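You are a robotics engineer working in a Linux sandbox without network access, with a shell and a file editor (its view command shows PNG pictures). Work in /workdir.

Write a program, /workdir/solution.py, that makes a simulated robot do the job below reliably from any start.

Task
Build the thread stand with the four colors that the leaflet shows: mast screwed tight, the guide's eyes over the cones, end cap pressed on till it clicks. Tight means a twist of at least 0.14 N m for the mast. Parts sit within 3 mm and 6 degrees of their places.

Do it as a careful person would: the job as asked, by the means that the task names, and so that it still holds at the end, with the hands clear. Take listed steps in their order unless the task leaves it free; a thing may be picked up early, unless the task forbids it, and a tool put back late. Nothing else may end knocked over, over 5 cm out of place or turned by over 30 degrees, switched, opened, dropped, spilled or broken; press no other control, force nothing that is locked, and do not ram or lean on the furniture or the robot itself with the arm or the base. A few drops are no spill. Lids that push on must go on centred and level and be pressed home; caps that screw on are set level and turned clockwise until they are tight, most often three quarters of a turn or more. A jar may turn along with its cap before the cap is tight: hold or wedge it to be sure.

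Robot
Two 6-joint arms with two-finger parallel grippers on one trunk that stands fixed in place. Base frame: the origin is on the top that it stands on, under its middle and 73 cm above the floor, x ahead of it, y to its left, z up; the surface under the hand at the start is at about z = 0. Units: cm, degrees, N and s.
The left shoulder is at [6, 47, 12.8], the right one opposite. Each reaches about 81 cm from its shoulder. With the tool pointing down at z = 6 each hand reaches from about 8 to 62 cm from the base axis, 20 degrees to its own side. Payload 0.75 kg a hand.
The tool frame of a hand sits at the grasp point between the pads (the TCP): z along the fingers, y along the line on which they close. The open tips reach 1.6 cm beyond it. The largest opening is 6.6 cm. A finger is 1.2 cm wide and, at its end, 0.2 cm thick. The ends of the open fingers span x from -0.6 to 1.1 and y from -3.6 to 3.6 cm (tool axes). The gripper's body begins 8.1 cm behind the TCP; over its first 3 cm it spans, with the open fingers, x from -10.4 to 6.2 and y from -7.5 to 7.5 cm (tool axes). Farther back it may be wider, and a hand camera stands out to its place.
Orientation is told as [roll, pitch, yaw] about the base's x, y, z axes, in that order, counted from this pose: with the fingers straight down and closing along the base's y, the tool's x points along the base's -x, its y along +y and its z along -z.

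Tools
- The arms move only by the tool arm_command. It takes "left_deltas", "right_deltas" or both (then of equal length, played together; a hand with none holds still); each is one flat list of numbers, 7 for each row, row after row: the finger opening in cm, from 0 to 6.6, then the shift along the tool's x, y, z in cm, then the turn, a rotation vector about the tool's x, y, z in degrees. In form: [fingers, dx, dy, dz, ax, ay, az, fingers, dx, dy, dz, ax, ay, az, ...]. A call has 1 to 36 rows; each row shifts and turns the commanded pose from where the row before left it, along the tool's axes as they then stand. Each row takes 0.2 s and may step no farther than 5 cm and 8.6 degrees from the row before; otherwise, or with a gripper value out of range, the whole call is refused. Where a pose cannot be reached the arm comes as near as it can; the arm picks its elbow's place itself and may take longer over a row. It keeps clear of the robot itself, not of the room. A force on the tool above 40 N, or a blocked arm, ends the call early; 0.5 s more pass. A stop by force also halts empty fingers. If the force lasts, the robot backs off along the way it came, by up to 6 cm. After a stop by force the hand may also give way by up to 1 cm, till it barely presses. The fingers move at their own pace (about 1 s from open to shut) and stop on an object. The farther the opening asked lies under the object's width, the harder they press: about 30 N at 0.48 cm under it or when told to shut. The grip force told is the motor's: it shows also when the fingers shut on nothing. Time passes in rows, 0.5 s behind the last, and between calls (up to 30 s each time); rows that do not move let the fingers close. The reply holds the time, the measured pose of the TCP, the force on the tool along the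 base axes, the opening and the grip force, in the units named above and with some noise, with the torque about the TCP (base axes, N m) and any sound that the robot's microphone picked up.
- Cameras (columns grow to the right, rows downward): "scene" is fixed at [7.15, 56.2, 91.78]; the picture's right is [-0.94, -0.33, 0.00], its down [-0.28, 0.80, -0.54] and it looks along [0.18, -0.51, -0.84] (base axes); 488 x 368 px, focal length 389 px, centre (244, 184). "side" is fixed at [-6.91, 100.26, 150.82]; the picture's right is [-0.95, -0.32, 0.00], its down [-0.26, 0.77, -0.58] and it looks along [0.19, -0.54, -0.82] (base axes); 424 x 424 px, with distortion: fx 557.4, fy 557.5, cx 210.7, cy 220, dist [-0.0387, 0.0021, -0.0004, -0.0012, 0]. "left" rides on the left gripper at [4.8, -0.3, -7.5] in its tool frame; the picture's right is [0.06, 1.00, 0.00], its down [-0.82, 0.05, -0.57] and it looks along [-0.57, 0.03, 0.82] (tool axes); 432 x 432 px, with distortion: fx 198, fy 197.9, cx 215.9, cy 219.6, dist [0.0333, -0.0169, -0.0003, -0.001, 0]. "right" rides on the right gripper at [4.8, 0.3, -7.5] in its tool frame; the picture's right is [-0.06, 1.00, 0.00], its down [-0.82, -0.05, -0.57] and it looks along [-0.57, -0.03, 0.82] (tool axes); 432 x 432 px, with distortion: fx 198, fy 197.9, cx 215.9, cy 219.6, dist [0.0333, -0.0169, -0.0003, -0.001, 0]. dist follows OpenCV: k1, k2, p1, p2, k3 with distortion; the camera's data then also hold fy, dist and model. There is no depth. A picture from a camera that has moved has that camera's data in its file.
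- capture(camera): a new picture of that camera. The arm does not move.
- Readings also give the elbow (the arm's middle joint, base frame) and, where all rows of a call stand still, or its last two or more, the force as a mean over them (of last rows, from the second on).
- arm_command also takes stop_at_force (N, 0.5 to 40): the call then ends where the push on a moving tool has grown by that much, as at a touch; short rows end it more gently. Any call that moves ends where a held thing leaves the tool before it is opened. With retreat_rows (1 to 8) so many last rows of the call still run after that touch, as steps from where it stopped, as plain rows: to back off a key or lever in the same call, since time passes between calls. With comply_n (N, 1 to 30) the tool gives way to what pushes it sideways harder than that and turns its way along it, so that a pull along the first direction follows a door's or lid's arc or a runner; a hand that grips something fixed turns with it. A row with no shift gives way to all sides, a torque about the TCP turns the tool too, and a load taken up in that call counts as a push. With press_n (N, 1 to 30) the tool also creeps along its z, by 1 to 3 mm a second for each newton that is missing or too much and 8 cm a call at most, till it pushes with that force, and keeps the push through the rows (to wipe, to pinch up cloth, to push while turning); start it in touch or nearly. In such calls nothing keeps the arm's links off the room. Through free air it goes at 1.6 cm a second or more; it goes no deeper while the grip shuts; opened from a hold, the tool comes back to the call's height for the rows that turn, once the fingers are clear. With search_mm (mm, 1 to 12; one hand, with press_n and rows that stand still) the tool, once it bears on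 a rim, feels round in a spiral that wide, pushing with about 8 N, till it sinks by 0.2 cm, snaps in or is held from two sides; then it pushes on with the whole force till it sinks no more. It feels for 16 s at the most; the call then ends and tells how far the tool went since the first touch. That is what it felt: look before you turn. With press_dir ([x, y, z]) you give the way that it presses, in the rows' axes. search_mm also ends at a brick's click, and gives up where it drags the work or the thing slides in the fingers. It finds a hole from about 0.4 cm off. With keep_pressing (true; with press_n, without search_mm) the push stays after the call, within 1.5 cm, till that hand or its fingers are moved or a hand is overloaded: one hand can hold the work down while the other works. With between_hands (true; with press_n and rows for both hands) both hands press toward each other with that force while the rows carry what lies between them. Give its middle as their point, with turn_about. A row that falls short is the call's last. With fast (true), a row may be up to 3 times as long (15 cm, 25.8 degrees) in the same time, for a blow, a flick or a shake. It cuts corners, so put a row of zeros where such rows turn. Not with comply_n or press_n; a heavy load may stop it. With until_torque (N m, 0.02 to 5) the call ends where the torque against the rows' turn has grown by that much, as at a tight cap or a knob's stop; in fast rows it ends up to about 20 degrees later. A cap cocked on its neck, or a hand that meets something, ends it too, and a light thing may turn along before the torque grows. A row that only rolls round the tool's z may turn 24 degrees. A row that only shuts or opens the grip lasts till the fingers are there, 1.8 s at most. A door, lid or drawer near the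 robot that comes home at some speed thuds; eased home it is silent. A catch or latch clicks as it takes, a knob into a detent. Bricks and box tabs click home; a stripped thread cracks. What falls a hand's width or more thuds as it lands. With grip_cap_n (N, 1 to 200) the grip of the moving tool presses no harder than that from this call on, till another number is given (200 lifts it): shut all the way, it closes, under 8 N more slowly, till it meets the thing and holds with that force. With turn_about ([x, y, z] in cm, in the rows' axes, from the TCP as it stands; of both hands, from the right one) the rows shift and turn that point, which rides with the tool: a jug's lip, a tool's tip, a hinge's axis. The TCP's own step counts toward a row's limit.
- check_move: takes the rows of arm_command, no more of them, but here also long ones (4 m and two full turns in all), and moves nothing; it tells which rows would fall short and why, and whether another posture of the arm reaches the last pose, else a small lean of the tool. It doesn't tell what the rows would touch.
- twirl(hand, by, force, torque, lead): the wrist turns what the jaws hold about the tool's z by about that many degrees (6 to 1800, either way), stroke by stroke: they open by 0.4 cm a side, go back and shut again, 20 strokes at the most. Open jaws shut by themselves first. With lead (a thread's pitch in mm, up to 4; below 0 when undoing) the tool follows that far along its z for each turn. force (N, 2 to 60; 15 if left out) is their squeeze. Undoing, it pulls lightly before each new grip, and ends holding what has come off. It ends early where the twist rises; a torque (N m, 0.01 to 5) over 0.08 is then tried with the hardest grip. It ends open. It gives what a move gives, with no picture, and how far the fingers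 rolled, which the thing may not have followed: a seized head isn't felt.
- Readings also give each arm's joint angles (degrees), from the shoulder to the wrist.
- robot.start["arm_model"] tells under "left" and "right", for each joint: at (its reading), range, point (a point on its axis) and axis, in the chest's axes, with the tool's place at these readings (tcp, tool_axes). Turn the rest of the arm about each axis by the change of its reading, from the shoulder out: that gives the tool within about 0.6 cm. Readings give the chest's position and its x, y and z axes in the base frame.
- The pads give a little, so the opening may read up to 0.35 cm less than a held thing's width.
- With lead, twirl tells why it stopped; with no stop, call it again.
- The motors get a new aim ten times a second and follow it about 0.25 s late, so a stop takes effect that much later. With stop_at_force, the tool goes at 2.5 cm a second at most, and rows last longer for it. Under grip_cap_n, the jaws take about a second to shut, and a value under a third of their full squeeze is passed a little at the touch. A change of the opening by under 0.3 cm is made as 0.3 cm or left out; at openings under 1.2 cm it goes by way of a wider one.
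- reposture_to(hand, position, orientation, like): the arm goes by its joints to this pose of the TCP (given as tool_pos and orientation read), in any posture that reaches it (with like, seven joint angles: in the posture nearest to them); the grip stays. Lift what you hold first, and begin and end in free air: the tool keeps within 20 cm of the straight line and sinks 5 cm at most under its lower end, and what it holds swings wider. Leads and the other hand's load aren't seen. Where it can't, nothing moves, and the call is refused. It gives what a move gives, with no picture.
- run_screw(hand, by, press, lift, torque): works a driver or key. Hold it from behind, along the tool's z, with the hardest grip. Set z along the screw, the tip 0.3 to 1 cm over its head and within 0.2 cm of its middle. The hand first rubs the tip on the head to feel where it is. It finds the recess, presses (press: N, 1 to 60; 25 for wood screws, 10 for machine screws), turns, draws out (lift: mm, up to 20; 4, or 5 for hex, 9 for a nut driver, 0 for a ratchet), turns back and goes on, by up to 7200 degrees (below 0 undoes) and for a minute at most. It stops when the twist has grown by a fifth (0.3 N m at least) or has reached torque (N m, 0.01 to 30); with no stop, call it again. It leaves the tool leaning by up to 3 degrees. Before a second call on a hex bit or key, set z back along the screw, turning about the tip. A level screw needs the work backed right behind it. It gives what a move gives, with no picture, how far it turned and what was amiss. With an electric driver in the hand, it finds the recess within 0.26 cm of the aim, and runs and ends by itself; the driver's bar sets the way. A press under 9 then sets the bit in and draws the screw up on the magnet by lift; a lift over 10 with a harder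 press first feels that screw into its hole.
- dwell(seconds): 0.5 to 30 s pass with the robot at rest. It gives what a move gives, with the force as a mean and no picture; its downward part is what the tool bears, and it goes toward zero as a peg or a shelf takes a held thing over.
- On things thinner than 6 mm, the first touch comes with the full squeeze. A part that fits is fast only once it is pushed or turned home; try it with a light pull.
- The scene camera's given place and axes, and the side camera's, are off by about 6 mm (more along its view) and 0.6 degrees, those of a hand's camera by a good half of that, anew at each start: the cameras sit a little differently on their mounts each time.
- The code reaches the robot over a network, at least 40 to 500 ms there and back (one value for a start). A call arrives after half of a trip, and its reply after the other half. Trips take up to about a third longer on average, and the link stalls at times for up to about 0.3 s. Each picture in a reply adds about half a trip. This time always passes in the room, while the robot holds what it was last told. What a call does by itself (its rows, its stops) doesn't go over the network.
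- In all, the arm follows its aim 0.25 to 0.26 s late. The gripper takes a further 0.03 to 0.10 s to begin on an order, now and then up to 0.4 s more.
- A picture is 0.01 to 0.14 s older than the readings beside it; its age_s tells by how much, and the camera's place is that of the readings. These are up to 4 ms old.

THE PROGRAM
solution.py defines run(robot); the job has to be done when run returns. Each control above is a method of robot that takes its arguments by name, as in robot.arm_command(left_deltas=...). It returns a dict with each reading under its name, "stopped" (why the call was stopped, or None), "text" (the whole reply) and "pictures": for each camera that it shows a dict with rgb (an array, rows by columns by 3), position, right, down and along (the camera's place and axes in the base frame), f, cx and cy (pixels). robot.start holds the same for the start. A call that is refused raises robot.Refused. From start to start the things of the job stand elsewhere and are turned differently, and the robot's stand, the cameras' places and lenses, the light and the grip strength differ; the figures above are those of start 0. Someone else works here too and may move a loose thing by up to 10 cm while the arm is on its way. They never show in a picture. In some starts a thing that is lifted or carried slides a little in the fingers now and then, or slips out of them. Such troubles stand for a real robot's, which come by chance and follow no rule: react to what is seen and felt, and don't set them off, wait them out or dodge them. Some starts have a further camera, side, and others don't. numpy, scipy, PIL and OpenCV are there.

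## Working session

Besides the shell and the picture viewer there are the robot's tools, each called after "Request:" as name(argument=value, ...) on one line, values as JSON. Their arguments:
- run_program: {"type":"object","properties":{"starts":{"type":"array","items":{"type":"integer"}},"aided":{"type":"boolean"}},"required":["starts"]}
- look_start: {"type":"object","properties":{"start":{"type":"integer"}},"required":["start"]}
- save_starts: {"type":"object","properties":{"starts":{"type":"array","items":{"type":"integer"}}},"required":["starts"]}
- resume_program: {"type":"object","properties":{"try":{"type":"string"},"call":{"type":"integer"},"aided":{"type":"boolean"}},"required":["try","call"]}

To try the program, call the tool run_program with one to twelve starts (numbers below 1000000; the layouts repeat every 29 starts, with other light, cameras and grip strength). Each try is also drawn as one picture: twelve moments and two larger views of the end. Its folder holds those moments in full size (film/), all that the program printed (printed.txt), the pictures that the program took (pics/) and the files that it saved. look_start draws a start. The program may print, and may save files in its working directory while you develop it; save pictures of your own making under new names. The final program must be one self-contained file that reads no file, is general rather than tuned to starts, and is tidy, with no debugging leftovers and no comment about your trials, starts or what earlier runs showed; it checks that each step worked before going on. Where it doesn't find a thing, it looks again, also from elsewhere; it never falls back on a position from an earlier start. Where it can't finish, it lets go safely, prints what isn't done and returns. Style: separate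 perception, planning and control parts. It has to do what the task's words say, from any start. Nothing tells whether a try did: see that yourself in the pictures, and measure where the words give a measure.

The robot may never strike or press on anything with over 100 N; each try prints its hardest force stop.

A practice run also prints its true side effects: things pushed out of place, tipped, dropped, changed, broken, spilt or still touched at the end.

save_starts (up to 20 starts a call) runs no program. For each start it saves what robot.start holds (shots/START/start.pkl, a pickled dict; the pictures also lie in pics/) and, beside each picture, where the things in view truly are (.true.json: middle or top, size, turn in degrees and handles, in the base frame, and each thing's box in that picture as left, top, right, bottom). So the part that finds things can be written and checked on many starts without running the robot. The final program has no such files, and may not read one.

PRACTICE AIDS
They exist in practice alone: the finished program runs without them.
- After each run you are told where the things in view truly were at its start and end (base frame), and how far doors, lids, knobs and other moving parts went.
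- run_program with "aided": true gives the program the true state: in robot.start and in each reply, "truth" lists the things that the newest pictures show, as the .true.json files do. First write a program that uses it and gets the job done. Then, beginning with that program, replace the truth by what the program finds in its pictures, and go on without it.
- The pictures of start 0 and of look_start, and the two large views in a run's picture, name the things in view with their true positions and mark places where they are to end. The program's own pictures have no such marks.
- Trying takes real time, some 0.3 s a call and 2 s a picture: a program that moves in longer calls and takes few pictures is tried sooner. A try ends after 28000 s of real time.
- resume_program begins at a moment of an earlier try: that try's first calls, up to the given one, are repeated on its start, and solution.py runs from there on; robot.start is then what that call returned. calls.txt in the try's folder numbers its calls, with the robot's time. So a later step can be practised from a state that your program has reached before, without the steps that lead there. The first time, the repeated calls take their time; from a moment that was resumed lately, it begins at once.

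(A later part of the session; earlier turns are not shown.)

```bash
cd /workdir; cat src/70_control.py src/80_worker.py
```

```text
# ======================================================================================
# Control: moving soft arms accurately
# ======================================================================================
class Arm:
    """One arm. Its joints trail their commands by a sag and by a play that follows the last move."""
    SAG = np.array([0.0, -0.88, -0.45, 0.0, 0.0, 0.0])
    PLAY = np.array([0.18, 0.7, 0.45, 0.13, 0.2, 0.15])
    STIFFNESS = np.array([43.0, 265.0, 227.0, 10.4, 37.0, 10.4])  # N m a radian

    def __init__(self, hand, calibration):
        self.hand, self.calibration, self.chain = hand, calibration, calibration.chains[hand]
        self.play, self.way = self.PLAY.copy(), np.zeros(6)
        self.grip, self.load, self.width, self.aim = FULL_OPENING, None, None, None

    def note(self, reply):
        turn = Rotation.from_euler("xyz", reply[self.hand + "_orientation"], degrees=True).as_matrix()
        self.read = Pose(reply[self.hand + "_tool_pos"], turn @ TOOL_DOWN)
        self.opening = reply[self.hand + "_opening"]
        self.force = np.array(reply[self.hand + "_contact_force"])
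        self.torque = np.array(reply[self.hand + "_torque"])
        joints, finer = np.array(reply[self.hand + "_joint angles"])[Chain.JOINTS], self.chain.inverse(self.read)
        self.read_q = finer if finer is not None and np.abs(finer - joints).max() < 2 else joints

    def resume(self):
        """Takes the command to be where a free arm's would be."""
        self.aim = self.read_q + self.SAG + self.way * self.play

    @property
    def q(self):
        return self.read_q + self.calibration.offsets(self.hand, self.read_q)

    @property
    def pose(self):
        return self.place(self.q)[0]

    def place(self, q):
        """The true tool pose and a point on each joint's axis, for true joint angles."""
        tool, _, joints = self.chain.forward(q)
        return tool.shifted(self.calibration.shift(self.hand)), joints

    def solve(self, pose):
        return self.chain.inverse(pose.shifted(-self.calibration.shift(self.hand)))

    def line(self, start, goal):
        """Postures along a straight line between two tool poses."""
        count = int(max(np.linalg.norm(goal.p - start.p), np.linalg.norm(rotvec(start.R.T @ goal.R)) / 4) / 1.5) + 2
        path = [self.solve(start.toward(goal, share)) for share in np.linspace(0, 1, count)]
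        if any(q is None for q in path):
            raise Trouble("a place is out of reach")

    def bend(self, q, force):
        """How far the joints' command must lie beyond a posture for the tool to push with a force."""
        tool, axes, joints = self.chain.forward(q)
        return np.degrees(cross(axes, tool.p - joints) @ force / 100 / self.STIFFNESS)

    def cloud(self):
        tool, joints = self.place(self.q)
        links = np.vstack([np.linspace(joints[1], joints[2], 12), np.linspace(joints[2], joints[4], 12)])
        hand = np.vstack([HAND_BODY.cloud[::5], finger_shape(round(self.opening, 1)).cloud[::3]])
        return np.vstack([tool(hand)] + [links + 4 * side for side in np.vstack([np.eye(3), -np.eye(3)])])

    def paced(self, path, speed):
        """The path cut into rows of at most `speed` cm, with a gentle start and end."""
        poses = [self.chain.forward(q)[0] for q in path]
        length = np.r_[0, np.cumsum([max(np.linalg.norm(b.p - a.p), 0.55 * np.linalg.norm(rotvec(a.R.T @ b.R)), 1e-6)
                                     for a, b in zip(poses, poses[1:])])]
        steps = next(s for s in (np.minimum(np.minimum(np.arange(1, n + 1), np.arange(n, 0, -1) - 0.4) / 2.5, 1)
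                                 for n in itertools.count(1)) if speed * s.sum() >= length[-1])
        at = np.cumsum(steps) / steps.sum() * length[-1]
        return np.stack([np.interp(at, length, path[:, j]) for j in range(6)], 1)

    def rows(self, postures):
        """The rows that take the arm through these true postures."""
        rows, last, pose = [], self.q, self.chain.forward(self.aim)[0]
        for q in postures:
            self.way = np.where(np.abs(q - last) > 0.02, np.sign(q - last), self.way)
            last = np.where(np.abs(q - last) > 0.02, q, last)
            offsets = self.calibration.offsets(self.hand, q - self.calibration.offsets(self.hand, q))
            self.aim = q - offsets + self.SAG + self.way * self.play
            goal = self.chain.forward(self.aim)[0]
            count = int(max(np.linalg.norm(goal.p - pose.p) / 4.9, np.linalg.norm(rotvec(pose.R.T @ goal.R)) / 8.5)) + 1
            for k in range(count):
                step = pose.toward(goal, k / count).inverse() @ pose.toward(goal, (k + 1) / count)
                rows.append([self.grip, *step.p, *rotvec(step.R)])
            pose = goal
        return rows

    def still(self, count=1):
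        return [[self.grip, 0, 0, 0, 0, 0, 0]] * count


class Hands:
    """Both arms and their cameras."""

    def __init__(self, robot):
        self.robot = robot
        self.calibration = Calibration({hand: Chain(robot.start, hand) for hand in ("left", "right")})
        self.arms = self.left, self.right = [Arm(hand, self.calibration) for hand in ("left", "right")]
        self.gains = {hand: np.ones(3) for hand in ("left", "right")}
        self.heard = ""
        self.note(robot.start)
        for arm in self.arms:
            arm.resume()

    def other(self, arm):
        return self.right if arm is self.left else self.left

    def note(self, reply):
        self.heard += str(reply.get("heard") or "")
        for arm in self.arms:
            arm.note(reply)
        return reply

    def send(self, rows, **options):
        """Plays rows for one or both arms; tells whether they ended at the torque asked for."""
        count = max(len(own) for own in rows.values())
        rows = {arm: own + arm.still(count - len(own)) for arm, own in rows.items()}
        for first in range(0, count, 36):
            deltas = {arm.hand + "_deltas": [float(v) for row in own[first:first + 36] for v in row]
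                      for arm, own in rows.items()}
            stopped = self.note(self.robot.arm_command(**deltas, **options))["stopped"]
            if stopped:
                for arm in rows:
                    arm.way, arm.aim = np.zeros(6), arm.read_q.copy()
                if "until_torque" in options and "torque" in stopped:
                    return True
                raise Trouble(stopped)
        return False

    def follow(self, paths, speed=3.5, free=True, **options):
        """Moves arms along paths of true postures. `free` tells that nothing is in the way."""
        ways = {arm: arm.way for arm in paths}
        stopped = self.send({arm: arm.rows(arm.paced(path, speed)) for arm, path in paths.items()}, **options)
        if free and not stopped:
            for arm, path in paths.items():
                turned = (ways[arm] * arm.way < 0) & (np.abs(path[-1] - path[0]) > 1.5)
                lesson = np.clip((path[-1] - arm.q) * arm.way, -0.5, 0.5) * turned
                arm.play = np.clip(arm.play + 0.06 * lesson, 0.6 * arm.PLAY, 1.8 * arm.PLAY)
                arm.resume()
        return stopped

    def set_grip(self, arm, opening, **options):
        arm.grip = float(np.clip(opening, 0, FULL_OPENING))
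        self.send({arm: arm.still(2)}, **options)

    def relax(self, arm):
        """Takes out of the command whatever pushes on the work, so that nothing springs on release."""
        arm.way = np.zeros(6)
        self.send({arm: arm.rows([arm.q]) + arm.still()})

    def nudge(self, arm, pose, point, free=True):
        """A small step that brings a point of the tool to where `pose` has it. Big joints that
        would have to turn back a little stay put, and the wrist makes up for them."""
        q, goal = arm.q, arm.solve(pose)
        if goal is None:
            raise Trouble("a place is out of reach")
        step = goal - q
        stuck = (step * arm.way < 0) & (np.abs(step) < [0.08, 0.35, 0.35, 0, 0, 0.5])
        if stuck.any():
            tool, axes, joints = arm.chain.forward(q)
            slope = Chain.jacobian(axes, joints, tool(point)) * np.array([0.02, 0.02, 0.02, 1, 1, 0.15])[:, None]
            rest = slope[:, ~stuck]
            step[~stuck] += np.linalg.solve(rest.T @ rest + 1e-3 * np.eye(rest.shape[1]),
                                            rest.T @ slope[:, stuck] @ step[stuck])
            step[stuck] = 0
        return self.follow({arm: np.array([q, q + step])}, 2.0, free)

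    def picture(self, arm):
        picture = self.robot.capture(camera=arm.hand)["pictures"][arm.hand]
        view = View(picture, arm.hand, arm.read_q, arm.read, arm.opening)
        self.gains[arm.hand] = view.balance(self.gains[arm.hand])
        return view

    def look(self, arm):
        view = self.picture(arm)
        self.calibration.add(view)
        return view
# ======================================================================================
# Control: looking, picking and placing
# ======================================================================================
# Tool poses (x, y, z, yaw, lean) of the left hand, mirrored for the right one, that overlook the table.
INNER_SURVEY = [(27, 17, 30, -35, 0), (31, 19, 30, -80, -12), (30, 24, 30, 100, 0)]
OUTER_SURVEY = [(26, 20, 30, 10, 15), (35, 30, 30, -20, -7), (36, 38, 31, 80, -5), (30, 47, 31, 30, -10),
                (38, 50, 30, -70, 12)]
PARKING = [(25, 36, 33, -20, 0), (24, 28, 35, -35, 0), (30, 44, 35, -10, 0), (32, 32, 38, -25, 0)]
TCP = np.zeros(3)


def mirrored(arm, spot, shift=TCP):
    x, y, z, yaw, lean = spot
    side = 1 if arm.hand == "left" else -1
    return tool_pose(np.array([x, side * y, z]) + shift, side * yaw, lean)


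class Worker:
    """Single moves of the hands among the parts."""

    def __init__(self, robot):
        self.hands = Hands(robot)
        self.arms, self.room = self.hands.arms, Room(self.hands.calibration)

    def space(self, arm):
        return Space(self.room, arm, max(arm.grip, arm.opening), arm.load, extra=[self.hands.other(arm).cloud()])

    def travel(self, arm, pose):
        space, goal = self.space(arm), arm.solve(pose)
        if goal is not None and space.gap(goal, low=True) > 0.3:
            for clearance, speed in ((3.5, 3.6), (1.5, 2.2)):
                path = space.route(arm.q, goal, clearance)
                if path is not None:
                    self.hands.follow({arm: path}, speed)
                    return
        raise Trouble(f"there is no free way for the {arm.hand} hand")

    def slide(self, arm, *poses, speed=2.0, free=True):
        """Moves along straight lines."""
        path = [arm.line(start, goal) for start, goal in zip((arm.pose,) + poses, poses)]
        self.hands.follow({arm: np.vstack(path)}, speed, free)

    def settle(self, arm, pose, point, tolerance):
        """Brings a point of the tool to where a pose has it, within a tolerance sideways."""
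        for _ in range(5):
            miss = pose(point) - arm.pose(point)
            if np.hypot(*miss[:2]) < tolerance and abs(miss[2]) < 0.2:
                return
            self.hands.nudge(arm, pose, point)

    def park(self, arm):
        spots, space = [mirrored(arm, spot) for spot in PARKING], self.space(arm)
        if min(np.linalg.norm(arm.pose.p - spot.p) for spot in spots) > 2:
            self.travel(arm, max(spots, key=lambda spot: min(space.gap(arm.solve(spot)), 4.0)))

    def back_off(self, arm):
        space = self.space(arm)
        pose = space.backed(arm.pose) or space.backed(arm.pose, BACK_OFF / 2)
        if pose:
            self.slide(arm, pose, speed=1.6, free=False)
            arm.resume()

    def look(self, arm):
        view = self.hands.look(arm)
        if arm.load:
            fit_load(view, arm.load)
        self.room.check(view)
        return view

    def sweep(self, arms, spots, shift, take):
        """Pictures from survey poses, which lie above everything on the table."""
        views = []
        for spot in spots:
            self.hands.follow({arm: joint_path([arm.q, arm.solve(mirrored(arm, spot, shift))]) for arm in arms}, 4.2)
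            views += [take(arm) for arm in arms]
        return views

    def first_survey(self):
        """Looks over the table, calibrates the arms on the board and finds the parts."""
        hands, calibration = self.hands, self.hands.calibration
        views = [hands.picture(arm) for arm in self.arms]
        lifted = {arm: arm.pose.shifted(4 * unit((arm.chain.shoulder - arm.pose.p) * [1, 1, 0])) for arm in self.arms}
        hands.follow({arm: arm.line(arm.pose, pose.raised(30 - pose.p[2])) for arm, pose in lifted.items()})
        for shift in ((0, 0, 0), (2, 0, 2), (-2, 0, 1)):
            views += self.sweep(self.arms, INNER_SURVEY, np.array(shift), hands.picture)
            calibration.seed_board(views)
            views += self.sweep(self.arms, OUTER_SURVEY, shift + self.board_shift(), hands.picture)
            if calibration.solve(views) > 0.9:
                self.room.take_stock(views)
                return views
        raise Trouble("the arms can't be calibrated on the board")

    def board_shift(self):
        return np.array([0.0, np.clip(self.room.board.p[1], -10, 10), 0.0])

    def survey(self, turn):
        """Looks over the table again with the empty hands, from other places for each turn."""
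        arms = [arm for arm in self.arms if not arm.load]
        shift = np.array([(0, 0, 2), (3, 0, 2), (-2, 0, 3)][turn % 3])
        for arm in sorted(self.arms, key=lambda arm: abs(arm.pose.p[1])):
            self.park(arm)
        for arm in arms:
            arm.grip = FULL_OPENING
            self.travel(arm, mirrored(arm, INNER_SURVEY[0], shift))
        views = self.sweep(arms, INNER_SURVEY, shift, self.hands.look)
        views += self.sweep(arms, OUTER_SURVEY, shift + self.board_shift(), self.hands.look)
        self.room.take_stock(views, [arm.load.shape for arm in self.arms if arm.load])
        return views

    def inspect(self, part):
        """Tells from close by, and from several sides, how a small part lies."""
        arm = min(self.arms, key=lambda arm: flat_distance(arm.chain.shoulder, part.middle))
        self.park(self.hands.other(arm))
        arm.grip, views = FULL_OPENING, []
        for pose in side_views(self.space(arm), part.middle):
            self.travel(arm, pose)
            views.append(self.look(arm))
        floor = np.r_[part.middle[:2], ground_height(self.room.board, part.middle)]
        self.room.parts.remove(part)
        fit = fit_resting(views, part.shape, [part.pose] + [pose.shifted(floor) for pose in rest_poses(part.shape)], self.room)
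        if not fit.holds():
            raise Trouble(f"the {part.shape.name} is not where it was")
        part.pose = fit.pose
        self.room.parts.append(part)

    def pick(self, part, arm, hold, tool, lift):
        """Picks a part up, unless a last look shows that it has to be planned anew."""
        self.park(self.hands.other(arm))
        arm.grip, before = hold.wide, part.pose
        self.travel(arm, self.space(arm).backed(tool))
        if not self.room.refit(part, [self.look(arm)]):
            raise Trouble(f"the {part.shape.name} is not where it was")
        planned, tool = tool, part.pose @ before.inverse() @ tool
        if np.linalg.norm(tool.p - planned.p) > 1.0:
            return
        self.slide(arm, tool @ Pose((0, 0, -0.5)))
        self.settle(arm, tool, TCP, 0.1)
        self.hands.set_grip(arm, 0)
        if abs(arm.opening - hold.width) > 0.7:
            raise Trouble(f"the fingers did not close on the {part.shape.name} as they should")
        self.take_over(arm, part)
        self.slide(arm, arm.pose.shifted(lift), speed=1.2)
        self.look(arm)

    def take_over(self, arm, part):
        self.room.parts.remove(part)
        arm.load, arm.width = Part(part.shape, arm.pose.inverse() @ part.pose), arm.opening

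    def release(self, arm, pose):
        """Lets go of the load, which should come to rest at a pose, and sees where it is."""
        part = Part(arm.load.shape, pose)
        self.hands.relax(arm)
        arm.load = None
        self.room.parts.append(part)
        self.hands.set_grip(arm, arm.width + 1.5)
        arm.resume()
        self.back_off(arm)
        view = self.look(arm)
        if not self.room.refit(part, [view]):
            raise Trouble(f"the {part.shape.name} is not where it was put")
        return view

    def put_down(self, arm, tool):
        self.travel(arm, tool.raised(LIFT))
        self.look(arm)
        ground = ground_height(self.room.board, tool.p)
        tool = tool.raised(ground - (tool @ arm.load.pose)(arm.load.shape.corners)[:, 2].min())
        self.slide(arm, tool.raised(0.6))
        self.slide(arm, tool.raised(-0.35), speed=0.5, free=False)
        pose = arm.pose @ arm.load.pose
        self.release(arm, flat_pose(*pose.p[:2], ground, pose.yaw))

    def recover(self):
        """After trouble: forgets a load that is gone, opens empty hands and draws them clear."""
        self.hands.send({arm: arm.still() for arm in self.arms}, grip_cap_n=200)
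        for arm in self.arms:
            if arm.load and arm.opening < arm.width - 0.8:
                arm.load = None
            if not arm.load and arm.grip == 0:
                self.hands.relax(arm)
                self.hands.set_grip(arm, arm.opening + 2)
            if arm.load and self.space(arm).gap(arm.q) < 1:
                self.slide(arm, arm.pose.raised(HANDLING[arm.load.shape].entry + 1), speed=1.2, free=False)
            elif not arm.load and self.space(arm).gap(arm.q) < 2.5:
                self.back_off(arm)
            arm.resume()
```

```bash
cd /workdir; cat src/85_job.py src/90_run.py src/55_room.py
```

```text
# ======================================================================================
# Control: the assembly
# ======================================================================================
SEARCH = np.vstack([np.zeros((1, 3)), ring(0.2, 0.0, count=6)[[0, 3, 1, 4, 2, 5]], ring(0.42, 0.0, count=8)])
PEEKS = [(0, 0, 0), (0, 2.5, 0), (0, -2.5, 0), (2.5, 0, 0), (-2.5, 0, 0)]
TIGHT = 0.27  # N m as read at the wrist, with its friction; the mast needs 0.14


class Assembler(Worker):
    """Fits the parts to the base."""

    def aim(self, arm, step):
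        """Looks at the load and at what it goes onto: its pose on the seat, as this arm reckons places."""
        room, hover = self.room, arm.pose
        for peek in PEEKS:
            pose = hover.shifted(hover.R @ peek * [1, 1, 0])
            if any(peek):
                if self.space(arm).posture(pose) is None:
                    continue
                self.slide(arm, pose)
            view, support = self.look(arm), room.one(step.support)
            if step.support is not BASE:
                room.refit(room.one(BASE), [view])
            if room.refit(support, [view]):
                break
        else:
            raise Trouble(f"the {step.support.name} is not where it was")
        seat = Pose(support.pose(step.on_support), room.one(BASE).pose.R)
        seat, held = arm.pose @ view.tool.inverse() @ seat, arm.pose @ arm.load.pose
        return Pose(seat.p, swing(held.axis, seat.axis) @ held.R) if step.shape.spins else seat

    def thread(self, arm, seat, entry):
        """Lowers the load over its pin as long as it follows the command; tells whether it went down."""
        tool, foot, up = seat @ arm.load.pose.inverse(), arm.load.pose.p, seat.axis
        self.slide(arm, tool.shifted(up * (entry + 1.1)), speed=1.5)
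        self.settle(arm, tool.shifted(up * (entry + 0.4)), foot, 0.04 if arm.load.shape not in CONES.values() else 0.2)
        for height, speed, lag in ((entry - 0.9, 0.5, 0.78), (entry - 1.35, 0.5, 1.02), (-0.3, 1.0, 1.2)):
            if height < -0.3 or entry > 1.35 or lag < 1.2:
                self.slide(arm, tool.shifted(up * height), speed=speed, free=False)
                if (arm.pose(foot) - seat.p) @ up - height > lag:
                    return False
        return True

    def press(self, arm, down):
        """Presses the load home with a growing force; tells whether it clicked."""
        q = arm.q
        for force in range(3, 34, 3):
            if self.clicked():
                break
            self.hands.send({arm: arm.rows([q + arm.bend(q, down * force)]) + arm.still(2)})
        return self.clicked()

    def clicked(self):
        return "snap" in self.hands.heard or "click" in self.hands.heard

    def insert(self, arm, step, tool):
        """Puts the load on its seat, feeling round for the pin if it misses."""
        entry, up = step.handling.entry, self.room.one(BASE).pose.axis
        high = tool.shifted(up * (entry + 2 * HOVER))
        self.travel(arm, high if self.space(arm).posture(high) is not None else tool.shifted(up * (entry + HOVER)))
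        self.hands.heard = ""
        for offset in SEARCH:
            seat = self.aim(arm, step).shifted(offset)
            if self.thread(arm, seat, entry) and (step.shape is not CAP or self.press(arm, -up)):
                break
            self.slide(arm, (seat @ arm.load.pose.inverse()).shifted(up * (entry + HOVER)), speed=1.0, free=False)
            arm.resume()
        else:
            raise Trouble(f"the {step.shape.name} does not go onto its pin")
        base = self.room.one(BASE)
        view = self.release(arm, Pose(self.room.one(step.support).pose(step.on_support), seat.R))
        self.room.refit(base, [view])

    def seated(self, step):
        """Whether the step's part is on its seat; from then on it moves with the base."""
        base = self.room.one(BASE).pose
        for part in self.room.all(step.shape):
            if step.accepts(base, part.pose):
                part.seat = base.inverse() @ part.pose
                return True
        return False

    def fit(self, step):
        """Brings a part to its seat, from wherever it lies or is held."""
        for _ in range(6):
            if self.seated(step):
                return
            if not any(arm.load for arm in self.arms):
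                if step.shape is CAP:
                    self.inspect(self.room.one(CAP))
                planner = Planner(self.room, self.arms, step)
                part, *how = planner.grasp()
                self.pick(part, *how, planner.lift(part.pose))
            for arm in [arm for arm in self.arms if arm.load]:
                self.park(self.hands.other(arm))
                tool, final = Planner(self.room, self.arms, step).destination(arm, held(arm.load, arm.width))
                if final:
                    self.insert(arm, step, tool)
                else:
                    self.put_down(arm, tool)
        raise Trouble(f"the {step.shape.name} does not sit right")

    def tighten(self, arm, path):
        """Turns on in small steps with the hardest grip; tells whether the mast got tight."""
        twists = []
        for q in joint_steps(path, 2)[1:]:
            self.hands.send({arm: arm.rows([q]) + arm.still(2)})
            twists.append(-arm.torque @ arm.pose.axis)
            if twists[-1] >= TIGHT or sum(twist > 0.7 * TIGHT for twist in twists) >= 4:
                return True
            if len(twists) >= 8 and max(twists[-3:]) < 0.1:
                break
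        return False

    def screw(self):
        """Turns the mast home stroke by stroke with a light grip, then tight with a hard one."""
        room, hands = self.room, self.hands
        mast, base = room.one(MAST), room.one(BASE)
        arm, hold = screwing_plan(room, self.arms, mast)
        self.park(hands.other(arm))
        arm.grip, space = hold.wide, Space(room, arm, hold.wide, ignore=mast)
        tools = stroke(space, mast.pose, hold.pose)
        self.travel(arm, space.backed(tools[len(tools) // 2]))
        view = self.look(arm)
        if not (room.refit(base, [view]) and room.refit(mast, [view])):
            raise Trouble("the mast is not where it was")
        axis = arm.pose @ view.tool.inverse() @ thread_axis(base.pose, mast.pose)
        tools = stroke(space, axis, hold.pose)
        path = np.array([arm.solve(tool) for tool in tools])
        at, turned, snug = len(tools) // 2, 0, False
        self.slide(arm, tools[at])
        while True:
            hands.follow({arm: np.vstack([arm.q, path[at::-1]])}, 4.2)
            self.settle(arm, tools[0], TCP, 0.08)
            hands.set_grip(arm, 0, grip_cap_n=200 if snug else 12)
            if abs(arm.opening - hold.width) > 0.7:
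                raise Trouble("the fingers did not close on the mast as they should")
            own = path - path[0] + arm.q
            tight = snug and self.tighten(arm, own)
            snug = snug ^ (not tight) if snug else hands.follow({arm: own}, 4.2, free=False, until_torque=0.1)
            at = int(joint_distance(path, arm.q).argmin())
            turned += 10 * at
            hands.relax(arm)
            hands.set_grip(arm, hold.wide, grip_cap_n=200)
            arm.resume()
            if tight or turned > 9 * 360:
                break
        self.back_off(arm)
        room.place(mast, base.pose @ Pose(BOSS + UP * MAST_SEATED))
        view = self.look(arm)
        if not (room.refit(base, [view]) and room.refit(mast, [view]) and tight):
            raise Trouble("the mast does not get tight")

    def do(self, step):
        self.fit(step)
        if step.shape is MAST:
            self.screw()

    def read_leaflet(self):
        """Surveys the table until all parts are found and the leaflet's colours are plain."""
        views = self.first_survey()
        for turn in range(1, 5):
            leaflets = self.room.all(LEAFLET)
            colours = read_colours(views, leaflets[0].pose, self.room.parts) if leaflets else None
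            if colours and (turn > 2 or all(len(self.room.all(shape)) >= count for shape, count in INVENTORY.items())):
                return colours
            views = views + self.survey(turn)
        raise Trouble("the leaflet can't be read")

    def persist(self, step, troubles):
        """Does a step; after trouble it looks over the table and takes the step up from what it sees."""
        for attempt in range(6):
            try:
                if attempt:
                    self.recover()
                    self.survey(attempt - 1)
                return self.do(step)
            except troubles as trouble:
                print(f"{step.shape.name}: {trouble}")
        raise Trouble(f"gave up on the {step.shape.name}")

    def clear_hands(self):
        """Sets down what is still held and parks both arms."""
        self.recover()
        for arm in sorted(self.arms, key=lambda arm: abs(arm.pose.p[1])):
            self.park(arm)
def run(robot):
    assembler, troubles = Assembler(robot), (Trouble, robot.Refused)
    steps = None
    try:
        colours = assembler.read_leaflet()
        print("The leaflet shows:", ", ".join(colours))
        steps = assembly_steps(colours)
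        while steps:
            assembler.persist(steps[0], troubles)
            steps.pop(0)
        print("The thread stand is built.")
    except troubles as trouble:
        left = "the whole stand" if steps is None else ", ".join(step.shape.name for step in steps)
        print(f"Stopped: {trouble}. Not done: {left}.")
    try:
        assembler.clear_hands()
    except troubles as trouble:
        print(f"The hands are not parked: {trouble}.")
# ======================================================================================
# Perception: keeping track of the room
# ======================================================================================
INVENTORY = {LEAFLET: 1, BASE: 1, PEG_BLOCK: 1, MAST: 1,
             **{CONES[colour]: 1 for colour in ("red", "beige", "blue", "black", "white")},
             HOLDER: 4, GUIDE: 1, CAP: 1}
WIDE_SEARCH = (12, 8, 5, 3, 2)


def fit_load(view, load):
    """Finds a held part in the hand's picture; it may have slid or pivoted between the pads."""
    prior, pads = view.tool @ load.pose, view.tool([0, 0, 0.5])
    spread = (3, 3, 0.01, 1, 1, 0.3) if load.shape is MAST else (3, 3, 3, 0.3, 0.3, 0.3)
    starts = [prior] + [prior.turned(turn, pads) for turn in ring(1.0, 0.0, count=4) if load.shape is MAST]
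    fit = best_fit(fit_pose([view], load.shape, prior, spread, start=start) for start in starts)
    if not fit.holds(0.75):
        pivots = np.arange(-12, 13, 2 if load.shape is MAST else 6)
        starts = [prior.turned(view.tool.R[:, 1] * pivot, pads).shifted(-UP * sink) for pivot in pivots for sink in (0, 0.5)]
        wide = best_fit(fit_pose([view], load.shape, start, spread, reaches=(8, 5, 3, 2)) for start in starts)
        fit = wide if wide.grade > fit.grade + 0.08 else fit
    if fit.holds(0.45):
        load.pose = view.tool.inverse() @ fit.pose
    view.carried = [Part(load.shape, view.tool @ load.pose)]
    return fit


class Room:
    """The board and the parts that lie about or are fitted to the base."""

    def __init__(self, calibration):
        self.calibration, self.parts = calibration, []
        self.feet = [chain.shoulder for chain in calibration.chains.values()]

    @property
    def board(self):
        return self.calibration.board

    def all(self, shape):
        return [part for part in self.parts if part.shape is shape]

    def one(self, shape):
        for part in self.all(shape):
            return part
        raise Trouble(f"the {shape.name} is not in sight")

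    def others(self, part):
        return [other for other in self.parts if other is not part]

    def place(self, part, pose):
        part.pose = pose
        base = self.one(BASE)
        if part.seat:
            part.seat = base.pose.inverse() @ pose
        for other in self.parts:
            if other.seat:
                other.pose = base.pose @ other.seat

    def refit(self, part, views):
        """Follows a part in new views, first taking it that it rests as it did; tells whether it is there."""
        def attempt(spread, reaches):
            return fit_pose(views, part.shape, part.pose, spread, self.others(part), reaches)

        level = lies_level(part.shape, part.pose, self.board)
        tilt, height = (0.05, 0.03) if level else (0.2, 0.1) if part.shape is BASE else (1.0, 0.2)
        yaw = 0.05 if part.shape.spins and part.pose.tilt < 3 else 5
        fit = attempt((tilt, tilt, yaw, 1, 1, height), (6, 3, 2))
        if not fit.holds(0.8):
            tilt = 3 if part.shape in (BASE, MAST) else 6
            wide = attempt((tilt, tilt, 2 * yaw, 1.5, 1.5, 0.5), WIDE_SEARCH)
            fit = wide if wide.grade > fit.grade + 0.1 else fit
        if fit.holds():
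            self.place(part, fit.pose)
        return fit.holds()

    def check(self, view):
        """Raises Trouble if a loose part that should show in a view is gone."""
        for part in self.parts:
            if part.seat or part.doubted or part.shape in (LEAFLET, MAST) or np.linalg.norm(part.middle - view.pose.p) > 32:
                continue
            points = part.pose(part.shape.skin)
            seen = ~hidden(view, points, blockers(view, self.others(part), part.middle))
            if seen.mean() > 0.6 and sample(view.share(*part.shape.materials), view.project(points[seen])).mean() < 0.12:
                part.doubted = True
                raise Trouble(f"a {part.shape.name} is no longer where it was")

    def _confirm(self, part, views):
        near = [view for view in nearest_views(views, part.middle, 7) if np.linalg.norm(view.pose.p - part.middle) < 50]
        return part.seat or part.shape is LEAFLET or len(near) < 2 or self.refit(part, near)

    def _find(self, chart, shape, count):
        if shape is not MAST:
            return find_parts(chart, self, shape, count)
        pegs = [block.pose.raised(PEG_BLOCK_TOP) for block in self.all(PEG_BLOCK)]
        fits = [fit_pose(nearest_views(chart.views, peg(UP * COLLAR[0]), 7), MAST, peg, (2, 2, 0.01, 0.1, 0.1, 0.05))
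                for peg in pegs]
        return [fit for fit in fits if fit.holds()]

    def take_stock(self, views, held=()):
        """Keeps the parts that the views bear out and searches them for the rest."""
        self.parts = [part for part in self.parts if self._confirm(part, views)]
        fitted = [part for part in self.parts if part.seat]
        middle = self.board.p[1]
        chart = MaterialMap(views, (8, middle - 62), (72, middle + 62))
        for shape, count in INVENTORY.items():
            missing = count - len(self.all(shape)) - held.count(shape)
            if missing > 0 and shape is BASE:
                self.parts = [part for part in self.parts if part not in fitted]
                self.parts += [Part(BASE, fit.pose) for fit in self._find(chart, BASE, 1)] + fitted
                self.place(self.one(BASE), self.one(BASE).pose)
            elif missing > 0:
                self.parts += [Part(shape, fit.pose) for fit in self._find(chart, shape, missing)]
```

```bash
cd /workdir; cat src/60_space.py src/65_plan.py
```

```text
# ======================================================================================
# Planning: postures and free paths
# ======================================================================================
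EASY_POSTURE = np.array([[-150, 150], [-95, 64], [26, 170], [-130, 130], [14, 118], [-165, 165]])
BACK_OFF = 6.0


def segment_distance(points, a, b):
    along = np.clip((points - a) @ (b - a) / ((b - a) @ (b - a)), 0, 1)
    return np.linalg.norm(points - a - along[:, None] * (b - a), axis=1).min(initial=99.0)


def strain(q):
    """How awkward a posture is: a stretched elbow and a twisted or straight wrist work badly."""
    return (max(0, 45 - q[2]) / 10) ** 2 + (q[3] / 45) ** 2 + (max(0, 30 - q[4]) / 8) ** 2 + (q[5] / 110) ** 2


def joint_distance(a, b):
    """About how far, in cm, the hand goes between two postures."""
    return np.abs((b - a) * [0.9, 0.9, 0.7, 0.35, 0.4, 0.25]).max(-1)


def joint_path(corners):
    steps = [np.linspace(a, b, int(joint_distance(a, b) / 1.2) + 2)[1:] for a, b in zip(corners, corners[1:])]
    return np.vstack([corners[0]] + steps)


def joint_steps(path, parts):
    """A path with each of its steps cut into parts."""
    return np.vstack([np.linspace(a, b, parts, endpoint=False) for a, b in zip(path, path[1:])])


class Space:
    """The room as one arm meets it, with what that arm carries."""

    def __init__(self, room, arm, opening, load=None, ignore=None, extra=()):
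        self.arm, self.board, self.load, self.leaflets = arm, room.board, load, room.all(LEAFLET)
        clouds = [part.pose(part.shape.cloud) for part in room.others(ignore) if part.shape is not LEAFLET]
        self.obstacles = np.vstack([TRUNK.cloud[::3], *extra, *clouds])
        self.tall = self.obstacles[self.obstacles[:, 2] > 9]
        self.fingers = finger_shape(round(opening, 1))

    def posture(self, pose):
        """Joint angles for a tool pose, or None where it isn't in easy reach."""
        q = self.arm.solve(pose)
        if q is None or (q < EASY_POSTURE[:, 0]).any() or (q > EASY_POSTURE[:, 1]).any():
            return None
        return q

    def gap(self, q, low=False):
        """The least distance of arm and load from anything. If `low`, the fingers may skim what is under them."""
        tool, joints = self.arm.place(q)
        body, fingers = tool(HAND_BODY.corners), tool(self.fingers.corners)
        hand = np.vstack([body, fingers])
        local = tool.local(self.obstacles)
        skim = (fingers[:, 2] - ground_height(self.board, fingers)).min()
        beside = local[self.obstacles[:, 2] > fingers[:, 2].min() - 0.1] if low else local
        gaps = [HAND_BODY.distance(local), self.fingers.distance(beside) + 0.6 * low,
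                (body[:, 2] - ground_height(self.board, body)).min(), 6.0 if low and skim > 0 else skim,
                flat_distance(tool.p, joints[1]) - 12, ([68, 88] - np.abs(hand[:, :2])).min(),
                segment_distance(self.tall, joints[3], joints[4]) - 4.5,
                segment_distance(self.tall, joints[2], joints[3]) - 3.5,
                segment_distance(self.tall, joints[1], joints[2]) - 3.5]
        if self.load:
            pose = tool @ self.load.pose
            corners = pose(self.load.shape.corners[::4])
            hand = np.vstack([hand, corners])
            gaps += [self.load.shape.distance(pose.local(self.obstacles)),
                     (corners[:, 2] - ground_height(self.board, corners)).min()]
        return min(gaps + [LEAFLET.distance(leaflet.pose.local(hand)) - 0.5 for leaflet in self.leaflets])

    def backed(self, pose, distance=BACK_OFF):
        """A tool pose drawn back along the fingers, leaning outward as far as it takes to reach it; or None."""
        back = pose @ Pose((0, 0, -distance))
        outward = cross(unit((pose.p - self.arm.chain.shoulder) * [1, 1, 0]), UP)
        options = (back.turned(outward * lean) for lean in range(0, 21, 4))
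        return next((option for option in options if self.posture(option) is not None), None)

    def best(self, options, rise, limit=np.inf):
        """Of (cost, tool pose) options to work at and `rise` (a vector) above, the least awkward: (cost, pose)."""
        rated = []
        for cost, pose in options:
            top = self.posture(pose.shifted(rise))
            q = None if top is None else self.posture(pose)
            if q is not None:
                rated.append((cost + max(strain(q), strain(top)), pose, q, top))
        best = (limit, None)
        for cost, pose, q, top in sorted(rated, key=lambda option: option[0]):
            if cost >= best[0]:
                break
            gap = self.gap(q, low=True)
            back = self.backed(pose) if gap > 0.8 else None
            if back:
                gap = min([gap] + [self.gap(way, low=True) for way in (top, (q + top) / 2, self.posture(back))])
                if gap > 0.8 and cost + max(0, 3 - gap) ** 2 < best[0]:
                    best = (cost + max(0, 3 - gap) ** 2, pose)
        return best if best[1] else (np.inf, None)

    def _lifted(self, q, height):
        """This posture with the hand raised, and drawn in toward the shoulder as far as needed."""
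        pose = self.arm.place(q)[0]
        inward = unit((self.arm.chain.shoulder - pose.p) * [1, 1, 0])
        options = (self.posture(pose.raised(height).shifted(inward * back)) for back in range(0, 18, 3))
        return next((found for found in options if found is not None), None)

    def _waypoints(self, start, goal):
        """Postures over both ends and scattered about the way between them."""
        found = [self._lifted(end, height) for end in (start, goal) for height in (4, 8, 13, 19, 26)]
        chance = np.random.default_rng(0)
        for share in np.linspace(0, 1, 90):
            pose = self.arm.place(start + share * (goal - start))[0]
            if self.load is not None and self.load.shape in (MAST, GUIDE):
                pose = Pose(pose.p, swing((pose @ self.load.pose).axis, UP) @ pose.R)
            found.append(self.posture(pose.shifted(chance.uniform((-18, -18, -2), (18, 18, 14)))))
        return [q for q in found if q is not None]

    def route(self, start, goal, clearance):
        """A short path between two postures that keeps a clearance, less only near its ends; or None."""
        ends = [min(clearance, self.gap(q)) - 0.15 for q in (start, goal)]

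        def clear(q):
            ramps = (end + 0.1 * clearance * max(0, joint_distance(at, q) - 5) for end, at in zip(ends, (start, goal)))
            return self.gap(q) >= min(clearance, *ramps)

        def free(a, b):
            return all(clear(q) for q in np.random.default_rng(0).permutation(joint_path([a, b])))

        if free(start, goal):
            return joint_path([start, goal])
        nodes = np.array([start, goal] + [q for q in self._waypoints(start, goal) if clear(q)])
        lengths, checked = joint_distance(nodes[:, None], nodes[None]) + 6.0, set()
        while True:
            before, order = dijkstra(lengths, indices=1, return_predecessors=True)[1], [0]
            if before[0] < 0:
                return None
            while order[-1] != 1:
                order.append(before[order[-1]])
            for a, b in zip(order, order[1:]):
                if (a, b) not in checked and not free(nodes[a], nodes[b]):
                    lengths[a, b] = lengths[b, a] = 0
                    break
                checked.add((a, b))
            else:
                return joint_path(nodes[order])
# ======================================================================================
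# Planning: steps, holds and relays
# ======================================================================================
LIFT = 4.0
HOVER = 1.5
RELAY_COST = 6.0


class Hold:
    """The tool's pose on a part, the part's width between the pads, and how little it is liked."""

    def __init__(self, pose, width, cost=0.0):
        self.pose, self.width = pose, width
        self.lean = angle_between(pose.axis, -UP)
        self.cost = cost + (self.lean / 15) ** 2
        self.wide, self.loose = min(width + 2.1, FULL_OPENING), min(width + 1.4, FULL_OPENING)


def held(load, width):
    """The hold that the hand has on its load."""
    pose = load.pose.inverse()
    return Hold(flat_pose(0, 0, 0, 90 - heading(pose.R[:, 1])) @ pose if load.shape.spins else pose, width)


def round_holds(height, width, leans, back=0.0, cost=0.0):
    return [Hold(tool_pose(UP * height, 0, lean) @ Pose((0, 0, -back)), width, cost) for lean in leans]


def flat_holds(x, y, yaws, width, cost=0.0):
    """Holds on a flat part, as low as the finger tips allow."""
    return [Hold(tool_pose((x, y, 0.25 + 1.6 * np.cos(lean) + 0.65 * abs(np.sin(lean))), yaw, np.degrees(lean)), width, cost)
            for yaw in yaws for lean in np.radians(range(-40, 41, 10))]


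class Handling:
    """How a sort of part is held and fitted. It meets its pin `entry` above its seat, in a hold that leans
    by `lean` at most. Set down tipped by up to `slack`, it rights itself; with None it can't be set down."""

    def __init__(self, holds, entry, lean, slack):
        self.holds, self.entry, self.lean, self.slack = holds, entry, lean, slack


HANDLING = {
    HOLDER: Handling(round_holds(2.4, 3.8, (0, 10, 20, 30, 40), 0.2) + round_holds(2.0, 3.9, (-60, 60)), 6.2, 43, 22),
    MAST: Handling(round_holds(19.6, 2.5, (0, 8, 15, 22, 30)), 0.86, 36, None),
    GUIDE: Handling(flat_holds(0, -2.9, (90, -90), 1.2) + flat_holds(0, 0, (90, -90), 2.6, 3.0), 2.55, 50, 0),
    CAP: Handling(round_holds(1.0, 2.1, (0, 10, 20, 30), 1.05) + round_holds(1.0, 2.1, (-55, 55), 1.05), 1.15, 38, 22),
    **{cone: Handling(round_holds(8.0, 4.1, (0, 10, 20, 30, 40, 48)) + round_holds(6.5, 4.4, (-52, -44, 44, 52), cost=1.0),
                      5.75, 58, 8) for cone in CONES.values()},
}


class Step:
    """Fitting one part: its seat on the base, and the part that it goes onto."""

    def __init__(self, shape, on_support, support=BASE, support_seat=(0, 0, 0)):
        self.shape, self.on_support, self.support = shape, on_support, support
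        self.seat, self.handling = Pose(on_support + support_seat), HANDLING[shape]

    def accepts(self, base, pose):
        """Whether a part at this pose sits on the seat."""
        at = (base @ self.seat).inverse() @ pose
        wobble = 0.06 * self.seat.p[2]
        return (np.hypot(*at.p[:2]) < 0.45 + wobble and -0.9 < at.p[2] < 0.45 and at.tilt < 9
                and (self.shape.spins or abs(at.yaw) < 2.5))


def assembly_steps(colours):
    """The leaflet's steps in their order. The mast's seat is the start of its thread."""
    mast = BOSS + UP * MAST_SEATED
    return ([Step(HOLDER, pin + UP * 0.1) for pin in PINS]
            + [Step(CONES[colour], pin + UP * 0.55) for colour, pin in zip(colours, PINS)]
            + [Step(MAST, BOSS + UP * MAST_STARTED), Step(GUIDE, UP * COLLAR[1], MAST, mast),
               Step(CAP, UP * HUB_HEIGHT, GUIDE, mast + UP * COLLAR[1])])


def look_alikes(shape, pose, count=24):
    """The poses in which a part looks just as in this one."""
    if not shape.spins:
        return [pose]
    plain = Pose(pose.p, rot(UP * heading(pose.axis)) @ rot([0, pose.tilt, 0]))
    return [plain @ flat_pose(0, 0, 0, 360 * k / count) for k in range(count)]


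def cheapest(options):
    return min(options, key=lambda option: option[0], default=(np.inf,))


class Planner:
    """Finds the easiest way to bring a part to its seat: straight there, or by way of a free spot,
    where it changes hands or holds."""

    def __init__(self, room, arms, step):
        self.room, self.arms, self.step, self.shape = room, arms, step, step.shape
        self.seat = room.one(BASE).pose @ step.seat
        self.candidates = [part for part in room.all(self.shape) if not part.seat]
        self.lone = self.candidates[0] if len(self.candidates) == 1 else None
        self.space = functools.cache(lambda arm, opening, ignore: Space(room, arm, opening, ignore=ignore))
        self.fitting, self.from_spot = functools.cache(self._fitting), functools.cache(self._from_spot)

    def lift(self, pose):
        """The shift that frees a part, also from its pin."""
        on_pin = np.hypot(*self.seat.local(pose.p)[:2]) < 2 and self.seat.local(pose.p)[2] > -1
        return self.seat.axis * (self.step.handling.entry + HOVER) if on_pin else UP * LIFT

    def taking(self, arm, hold, pose, part, count=24, limit=np.inf):
        """(cost, tool pose) for picking a part up."""
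        tools = [alike @ hold.pose for alike in look_alikes(self.shape, pose, count)]
        options = [((pose.tilt > 45) * (angle_between(tool.axis, -UP) / 25) ** 2, tool)
                   for tool in tools if abs(tool.R[2, 1]) < 0.4 and tool.axis[2] < -0.6]
        return self.space(arm, hold.wide, part).best(options, self.lift(pose), limit)

    def _fitting(self, arm, hold):
        """(cost, tool pose) for putting a held part on its seat."""
        if hold.lean > self.step.handling.lean:
            return np.inf, None
        options = [(hold.cost, alike @ hold.pose) for alike in look_alikes(self.shape, self.seat)]
        return self.space(arm, hold.loose, self.lone).best(options, self.seat.axis * (self.step.handling.entry + HOVER))

    def setting(self, arm, hold, spot, limit):
        """(cost, tool pose) for setting a held part down on a spot, tipped if the hold leans far."""
        tipped = min(self.step.handling.slack, max(0, hold.lean - 36)) * np.sign(hold.pose.axis[0])
        pose = Pose(R=rot([0, tipped, 0]))
        tool = pose.raised(-pose(self.shape.corners)[:, 2].min()) @ hold.pose
        options = [(hold.cost / 4, alike @ tool) for alike in look_alikes(self.shape, spot, 12)]
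        return self.space(arm, hold.loose, self.lone).best(options, UP * LIFT, limit)

    def spots(self):
        """Poses on the board, or on the table before it, with room all round; the nearest to the seat first."""
        if self.step.handling.slack is None:
            return []
        board, obstacles = self.room.board, self.space(self.arms[0], FULL_OPENING, self.lone).obstacles
        found, yaws = [], [0] if self.shape.spins else range(0, 360, 30)
        for x, y, yaw in itertools.product((-21, -18, -9, -6, -3, 0, 3, 6, 9), range(-36, 37, 4), yaws):
            pose = board @ flat_pose(x, y, 0, yaw)
            outline = pose(self.shape.corners[::3] * [1, 1, 0])[:, None] + ring(1.5, 0.0, count=4)
            ground = ground_height(board, outline)
            pose.p[2] = ground.max()
            if np.ptp(ground) == 0 and outline[..., 0].min() > 9 and self.shape.distance(pose.local(obstacles)) > 2.0:
                found.append(pose)
        return sorted(found, key=lambda pose: flat_distance(pose.p, self.seat.p))

    def finishes(self):
        """The arms and holds that can fit the part, the best first: (cost, arm, hold)."""
        options = [(self.fitting(arm, hold)[0], arm, hold) for arm in self.arms for hold in self.step.handling.holds]
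        return sorted((option for option in options if option[0] < np.inf), key=lambda option: option[0])

    def _from_spot(self, spot):
        best = self.finishes[0][0] + 12
        for cost, arm, hold in self.finishes:
            if cost < best:
                best = min(best, cost + self.taking(arm, hold, spot, self.lone, 12, best - cost)[0])
        return best if best < self.finishes[0][0] + 12 else np.inf

    def relaying(self, arm, hold, limit):
        """(cost, tool pose) for setting a held part down so that it gets to its seat from there."""
        best = (np.inf, None)
        floor = RELAY_COST + self.finishes[0][0] if self.finishes else np.inf
        for spot in self.spots if floor < limit else ():
            bound = min(limit, best[0] - 0.5) - floor
            cost, tool = self.setting(arm, hold, spot, bound) if bound > 0 else (np.inf, None)
            if tool:
                best = cheapest([best, (cost + RELAY_COST + self.from_spot(spot), tool)])
        return best

    def destination(self, arm, hold):
        """Where to take a held part: (tool pose, whether that is its seat)."""
        cost, tool = self.fitting(arm, hold)
        relay = self.relaying(arm, hold, cost - 1)
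        if min(cost, relay[0]) == np.inf:
            raise Trouble(f"there is no way to bring the {self.shape.name} to its seat")
        return (relay[1], False) if relay[0] < cost - 1 else (tool, True)

    def grasp(self):
        """Which part to pick up and how: (part, arm, hold, tool pose)."""
        takes = [(*self.taking(arm, hold, part.pose, part), part, arm, hold)
                 for part in self.candidates for arm in self.arms for hold in self.step.handling.holds]
        takes = sorted((take for take in takes if take[1]), key=lambda take: take[0] + take[4].cost / 4)
        best = cheapest((cost + self.fitting(arm, hold)[0], part, arm, hold, tool) for cost, tool, part, arm, hold in takes)
        tried = set()
        for cost, tool, part, arm, hold in takes:
            if (arm, hold) not in tried:
                tried.add((arm, hold))
                best = cheapest([best, (cost + self.relaying(arm, hold, best[0] - cost - 0.5)[0], part, arm, hold, tool)])
        if best[0] == np.inf:
            raise Trouble(f"there is no {self.shape.name} that can be brought to its seat")
        return best[1:]


def thread_axis(base, mast):
    """The frame that the mast turns in, from where its collar is seen, half way down the thread."""
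    collar = base.local(mast(UP * np.mean(COLLAR)))
    return base @ Pose((*collar[:2], BOSS[2] + (MAST_STARTED + MAST_SEATED) / 2))


def stroke(space, axis, hold):
    """The longest clockwise turn, in steps of 10 degrees, that a hand can make round the mast: tool poses."""
    tools = [axis @ flat_pose(0, 0, 0, -angle) @ hold for angle in range(0, 720, 10)]
    best, run, last = [], [], None
    for tool in tools:
        q = space.posture(tool)
        easy = q is not None and q[2] > 30 and abs(q[3]) < 50
        run = (run if last is not None and np.abs(q - last).max() < 30 else []) + [tool] if easy else []
        best, last = max(best, run, key=len), q if easy else None
    return best


def screwing_plan(room, arms, mast):
    """The arm and the hold that turn the mast best: (arm, hold)."""
    options = []
    for arm, hold in itertools.product(arms, round_holds(19.6, 2.5, (0, 4, 8, 12, 16, 22, 30))):
        space = Space(room, arm, hold.wide, ignore=mast)
        tools = stroke(space, mast.pose, hold.pose)
        if len(tools) > 5 and space.backed(tools[len(tools) // 2]):
            worst = max(strain(space.posture(tool) * [1, 1, 1, 1, 1, 0]) for tool in tools)
            options.append((40 / len(tools) + hold.lean / 5 + worst, arm, hold))
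    if not options:
        raise Trouble("no hand can turn the mast")
    return cheapest(options)[1:]


def side_views(space, point):
    """Up to three tool poses from which the hand's camera sees a point from close by and from different sides."""
    outward, found = heading(point - space.arm.chain.shoulder), []
    for side in (-70, 0, 70):
        tools = [tool_pose(point, outward + side + turn, lean) @ Pose((-1, 0, -back))
                 for turn in (-20, 0, 20) for lean in (10, 25, 40) for back in (8, 12)]
        options = [(strain(q) + abs(tool.tilt - 155) / 15 + np.linalg.norm(tool.p - point) / 4, tool)
                   for tool in tools for q in [space.posture(tool)] if q is not None and space.gap(q) > 2.5]
        found += cheapest(options)[1:]
    return found
```

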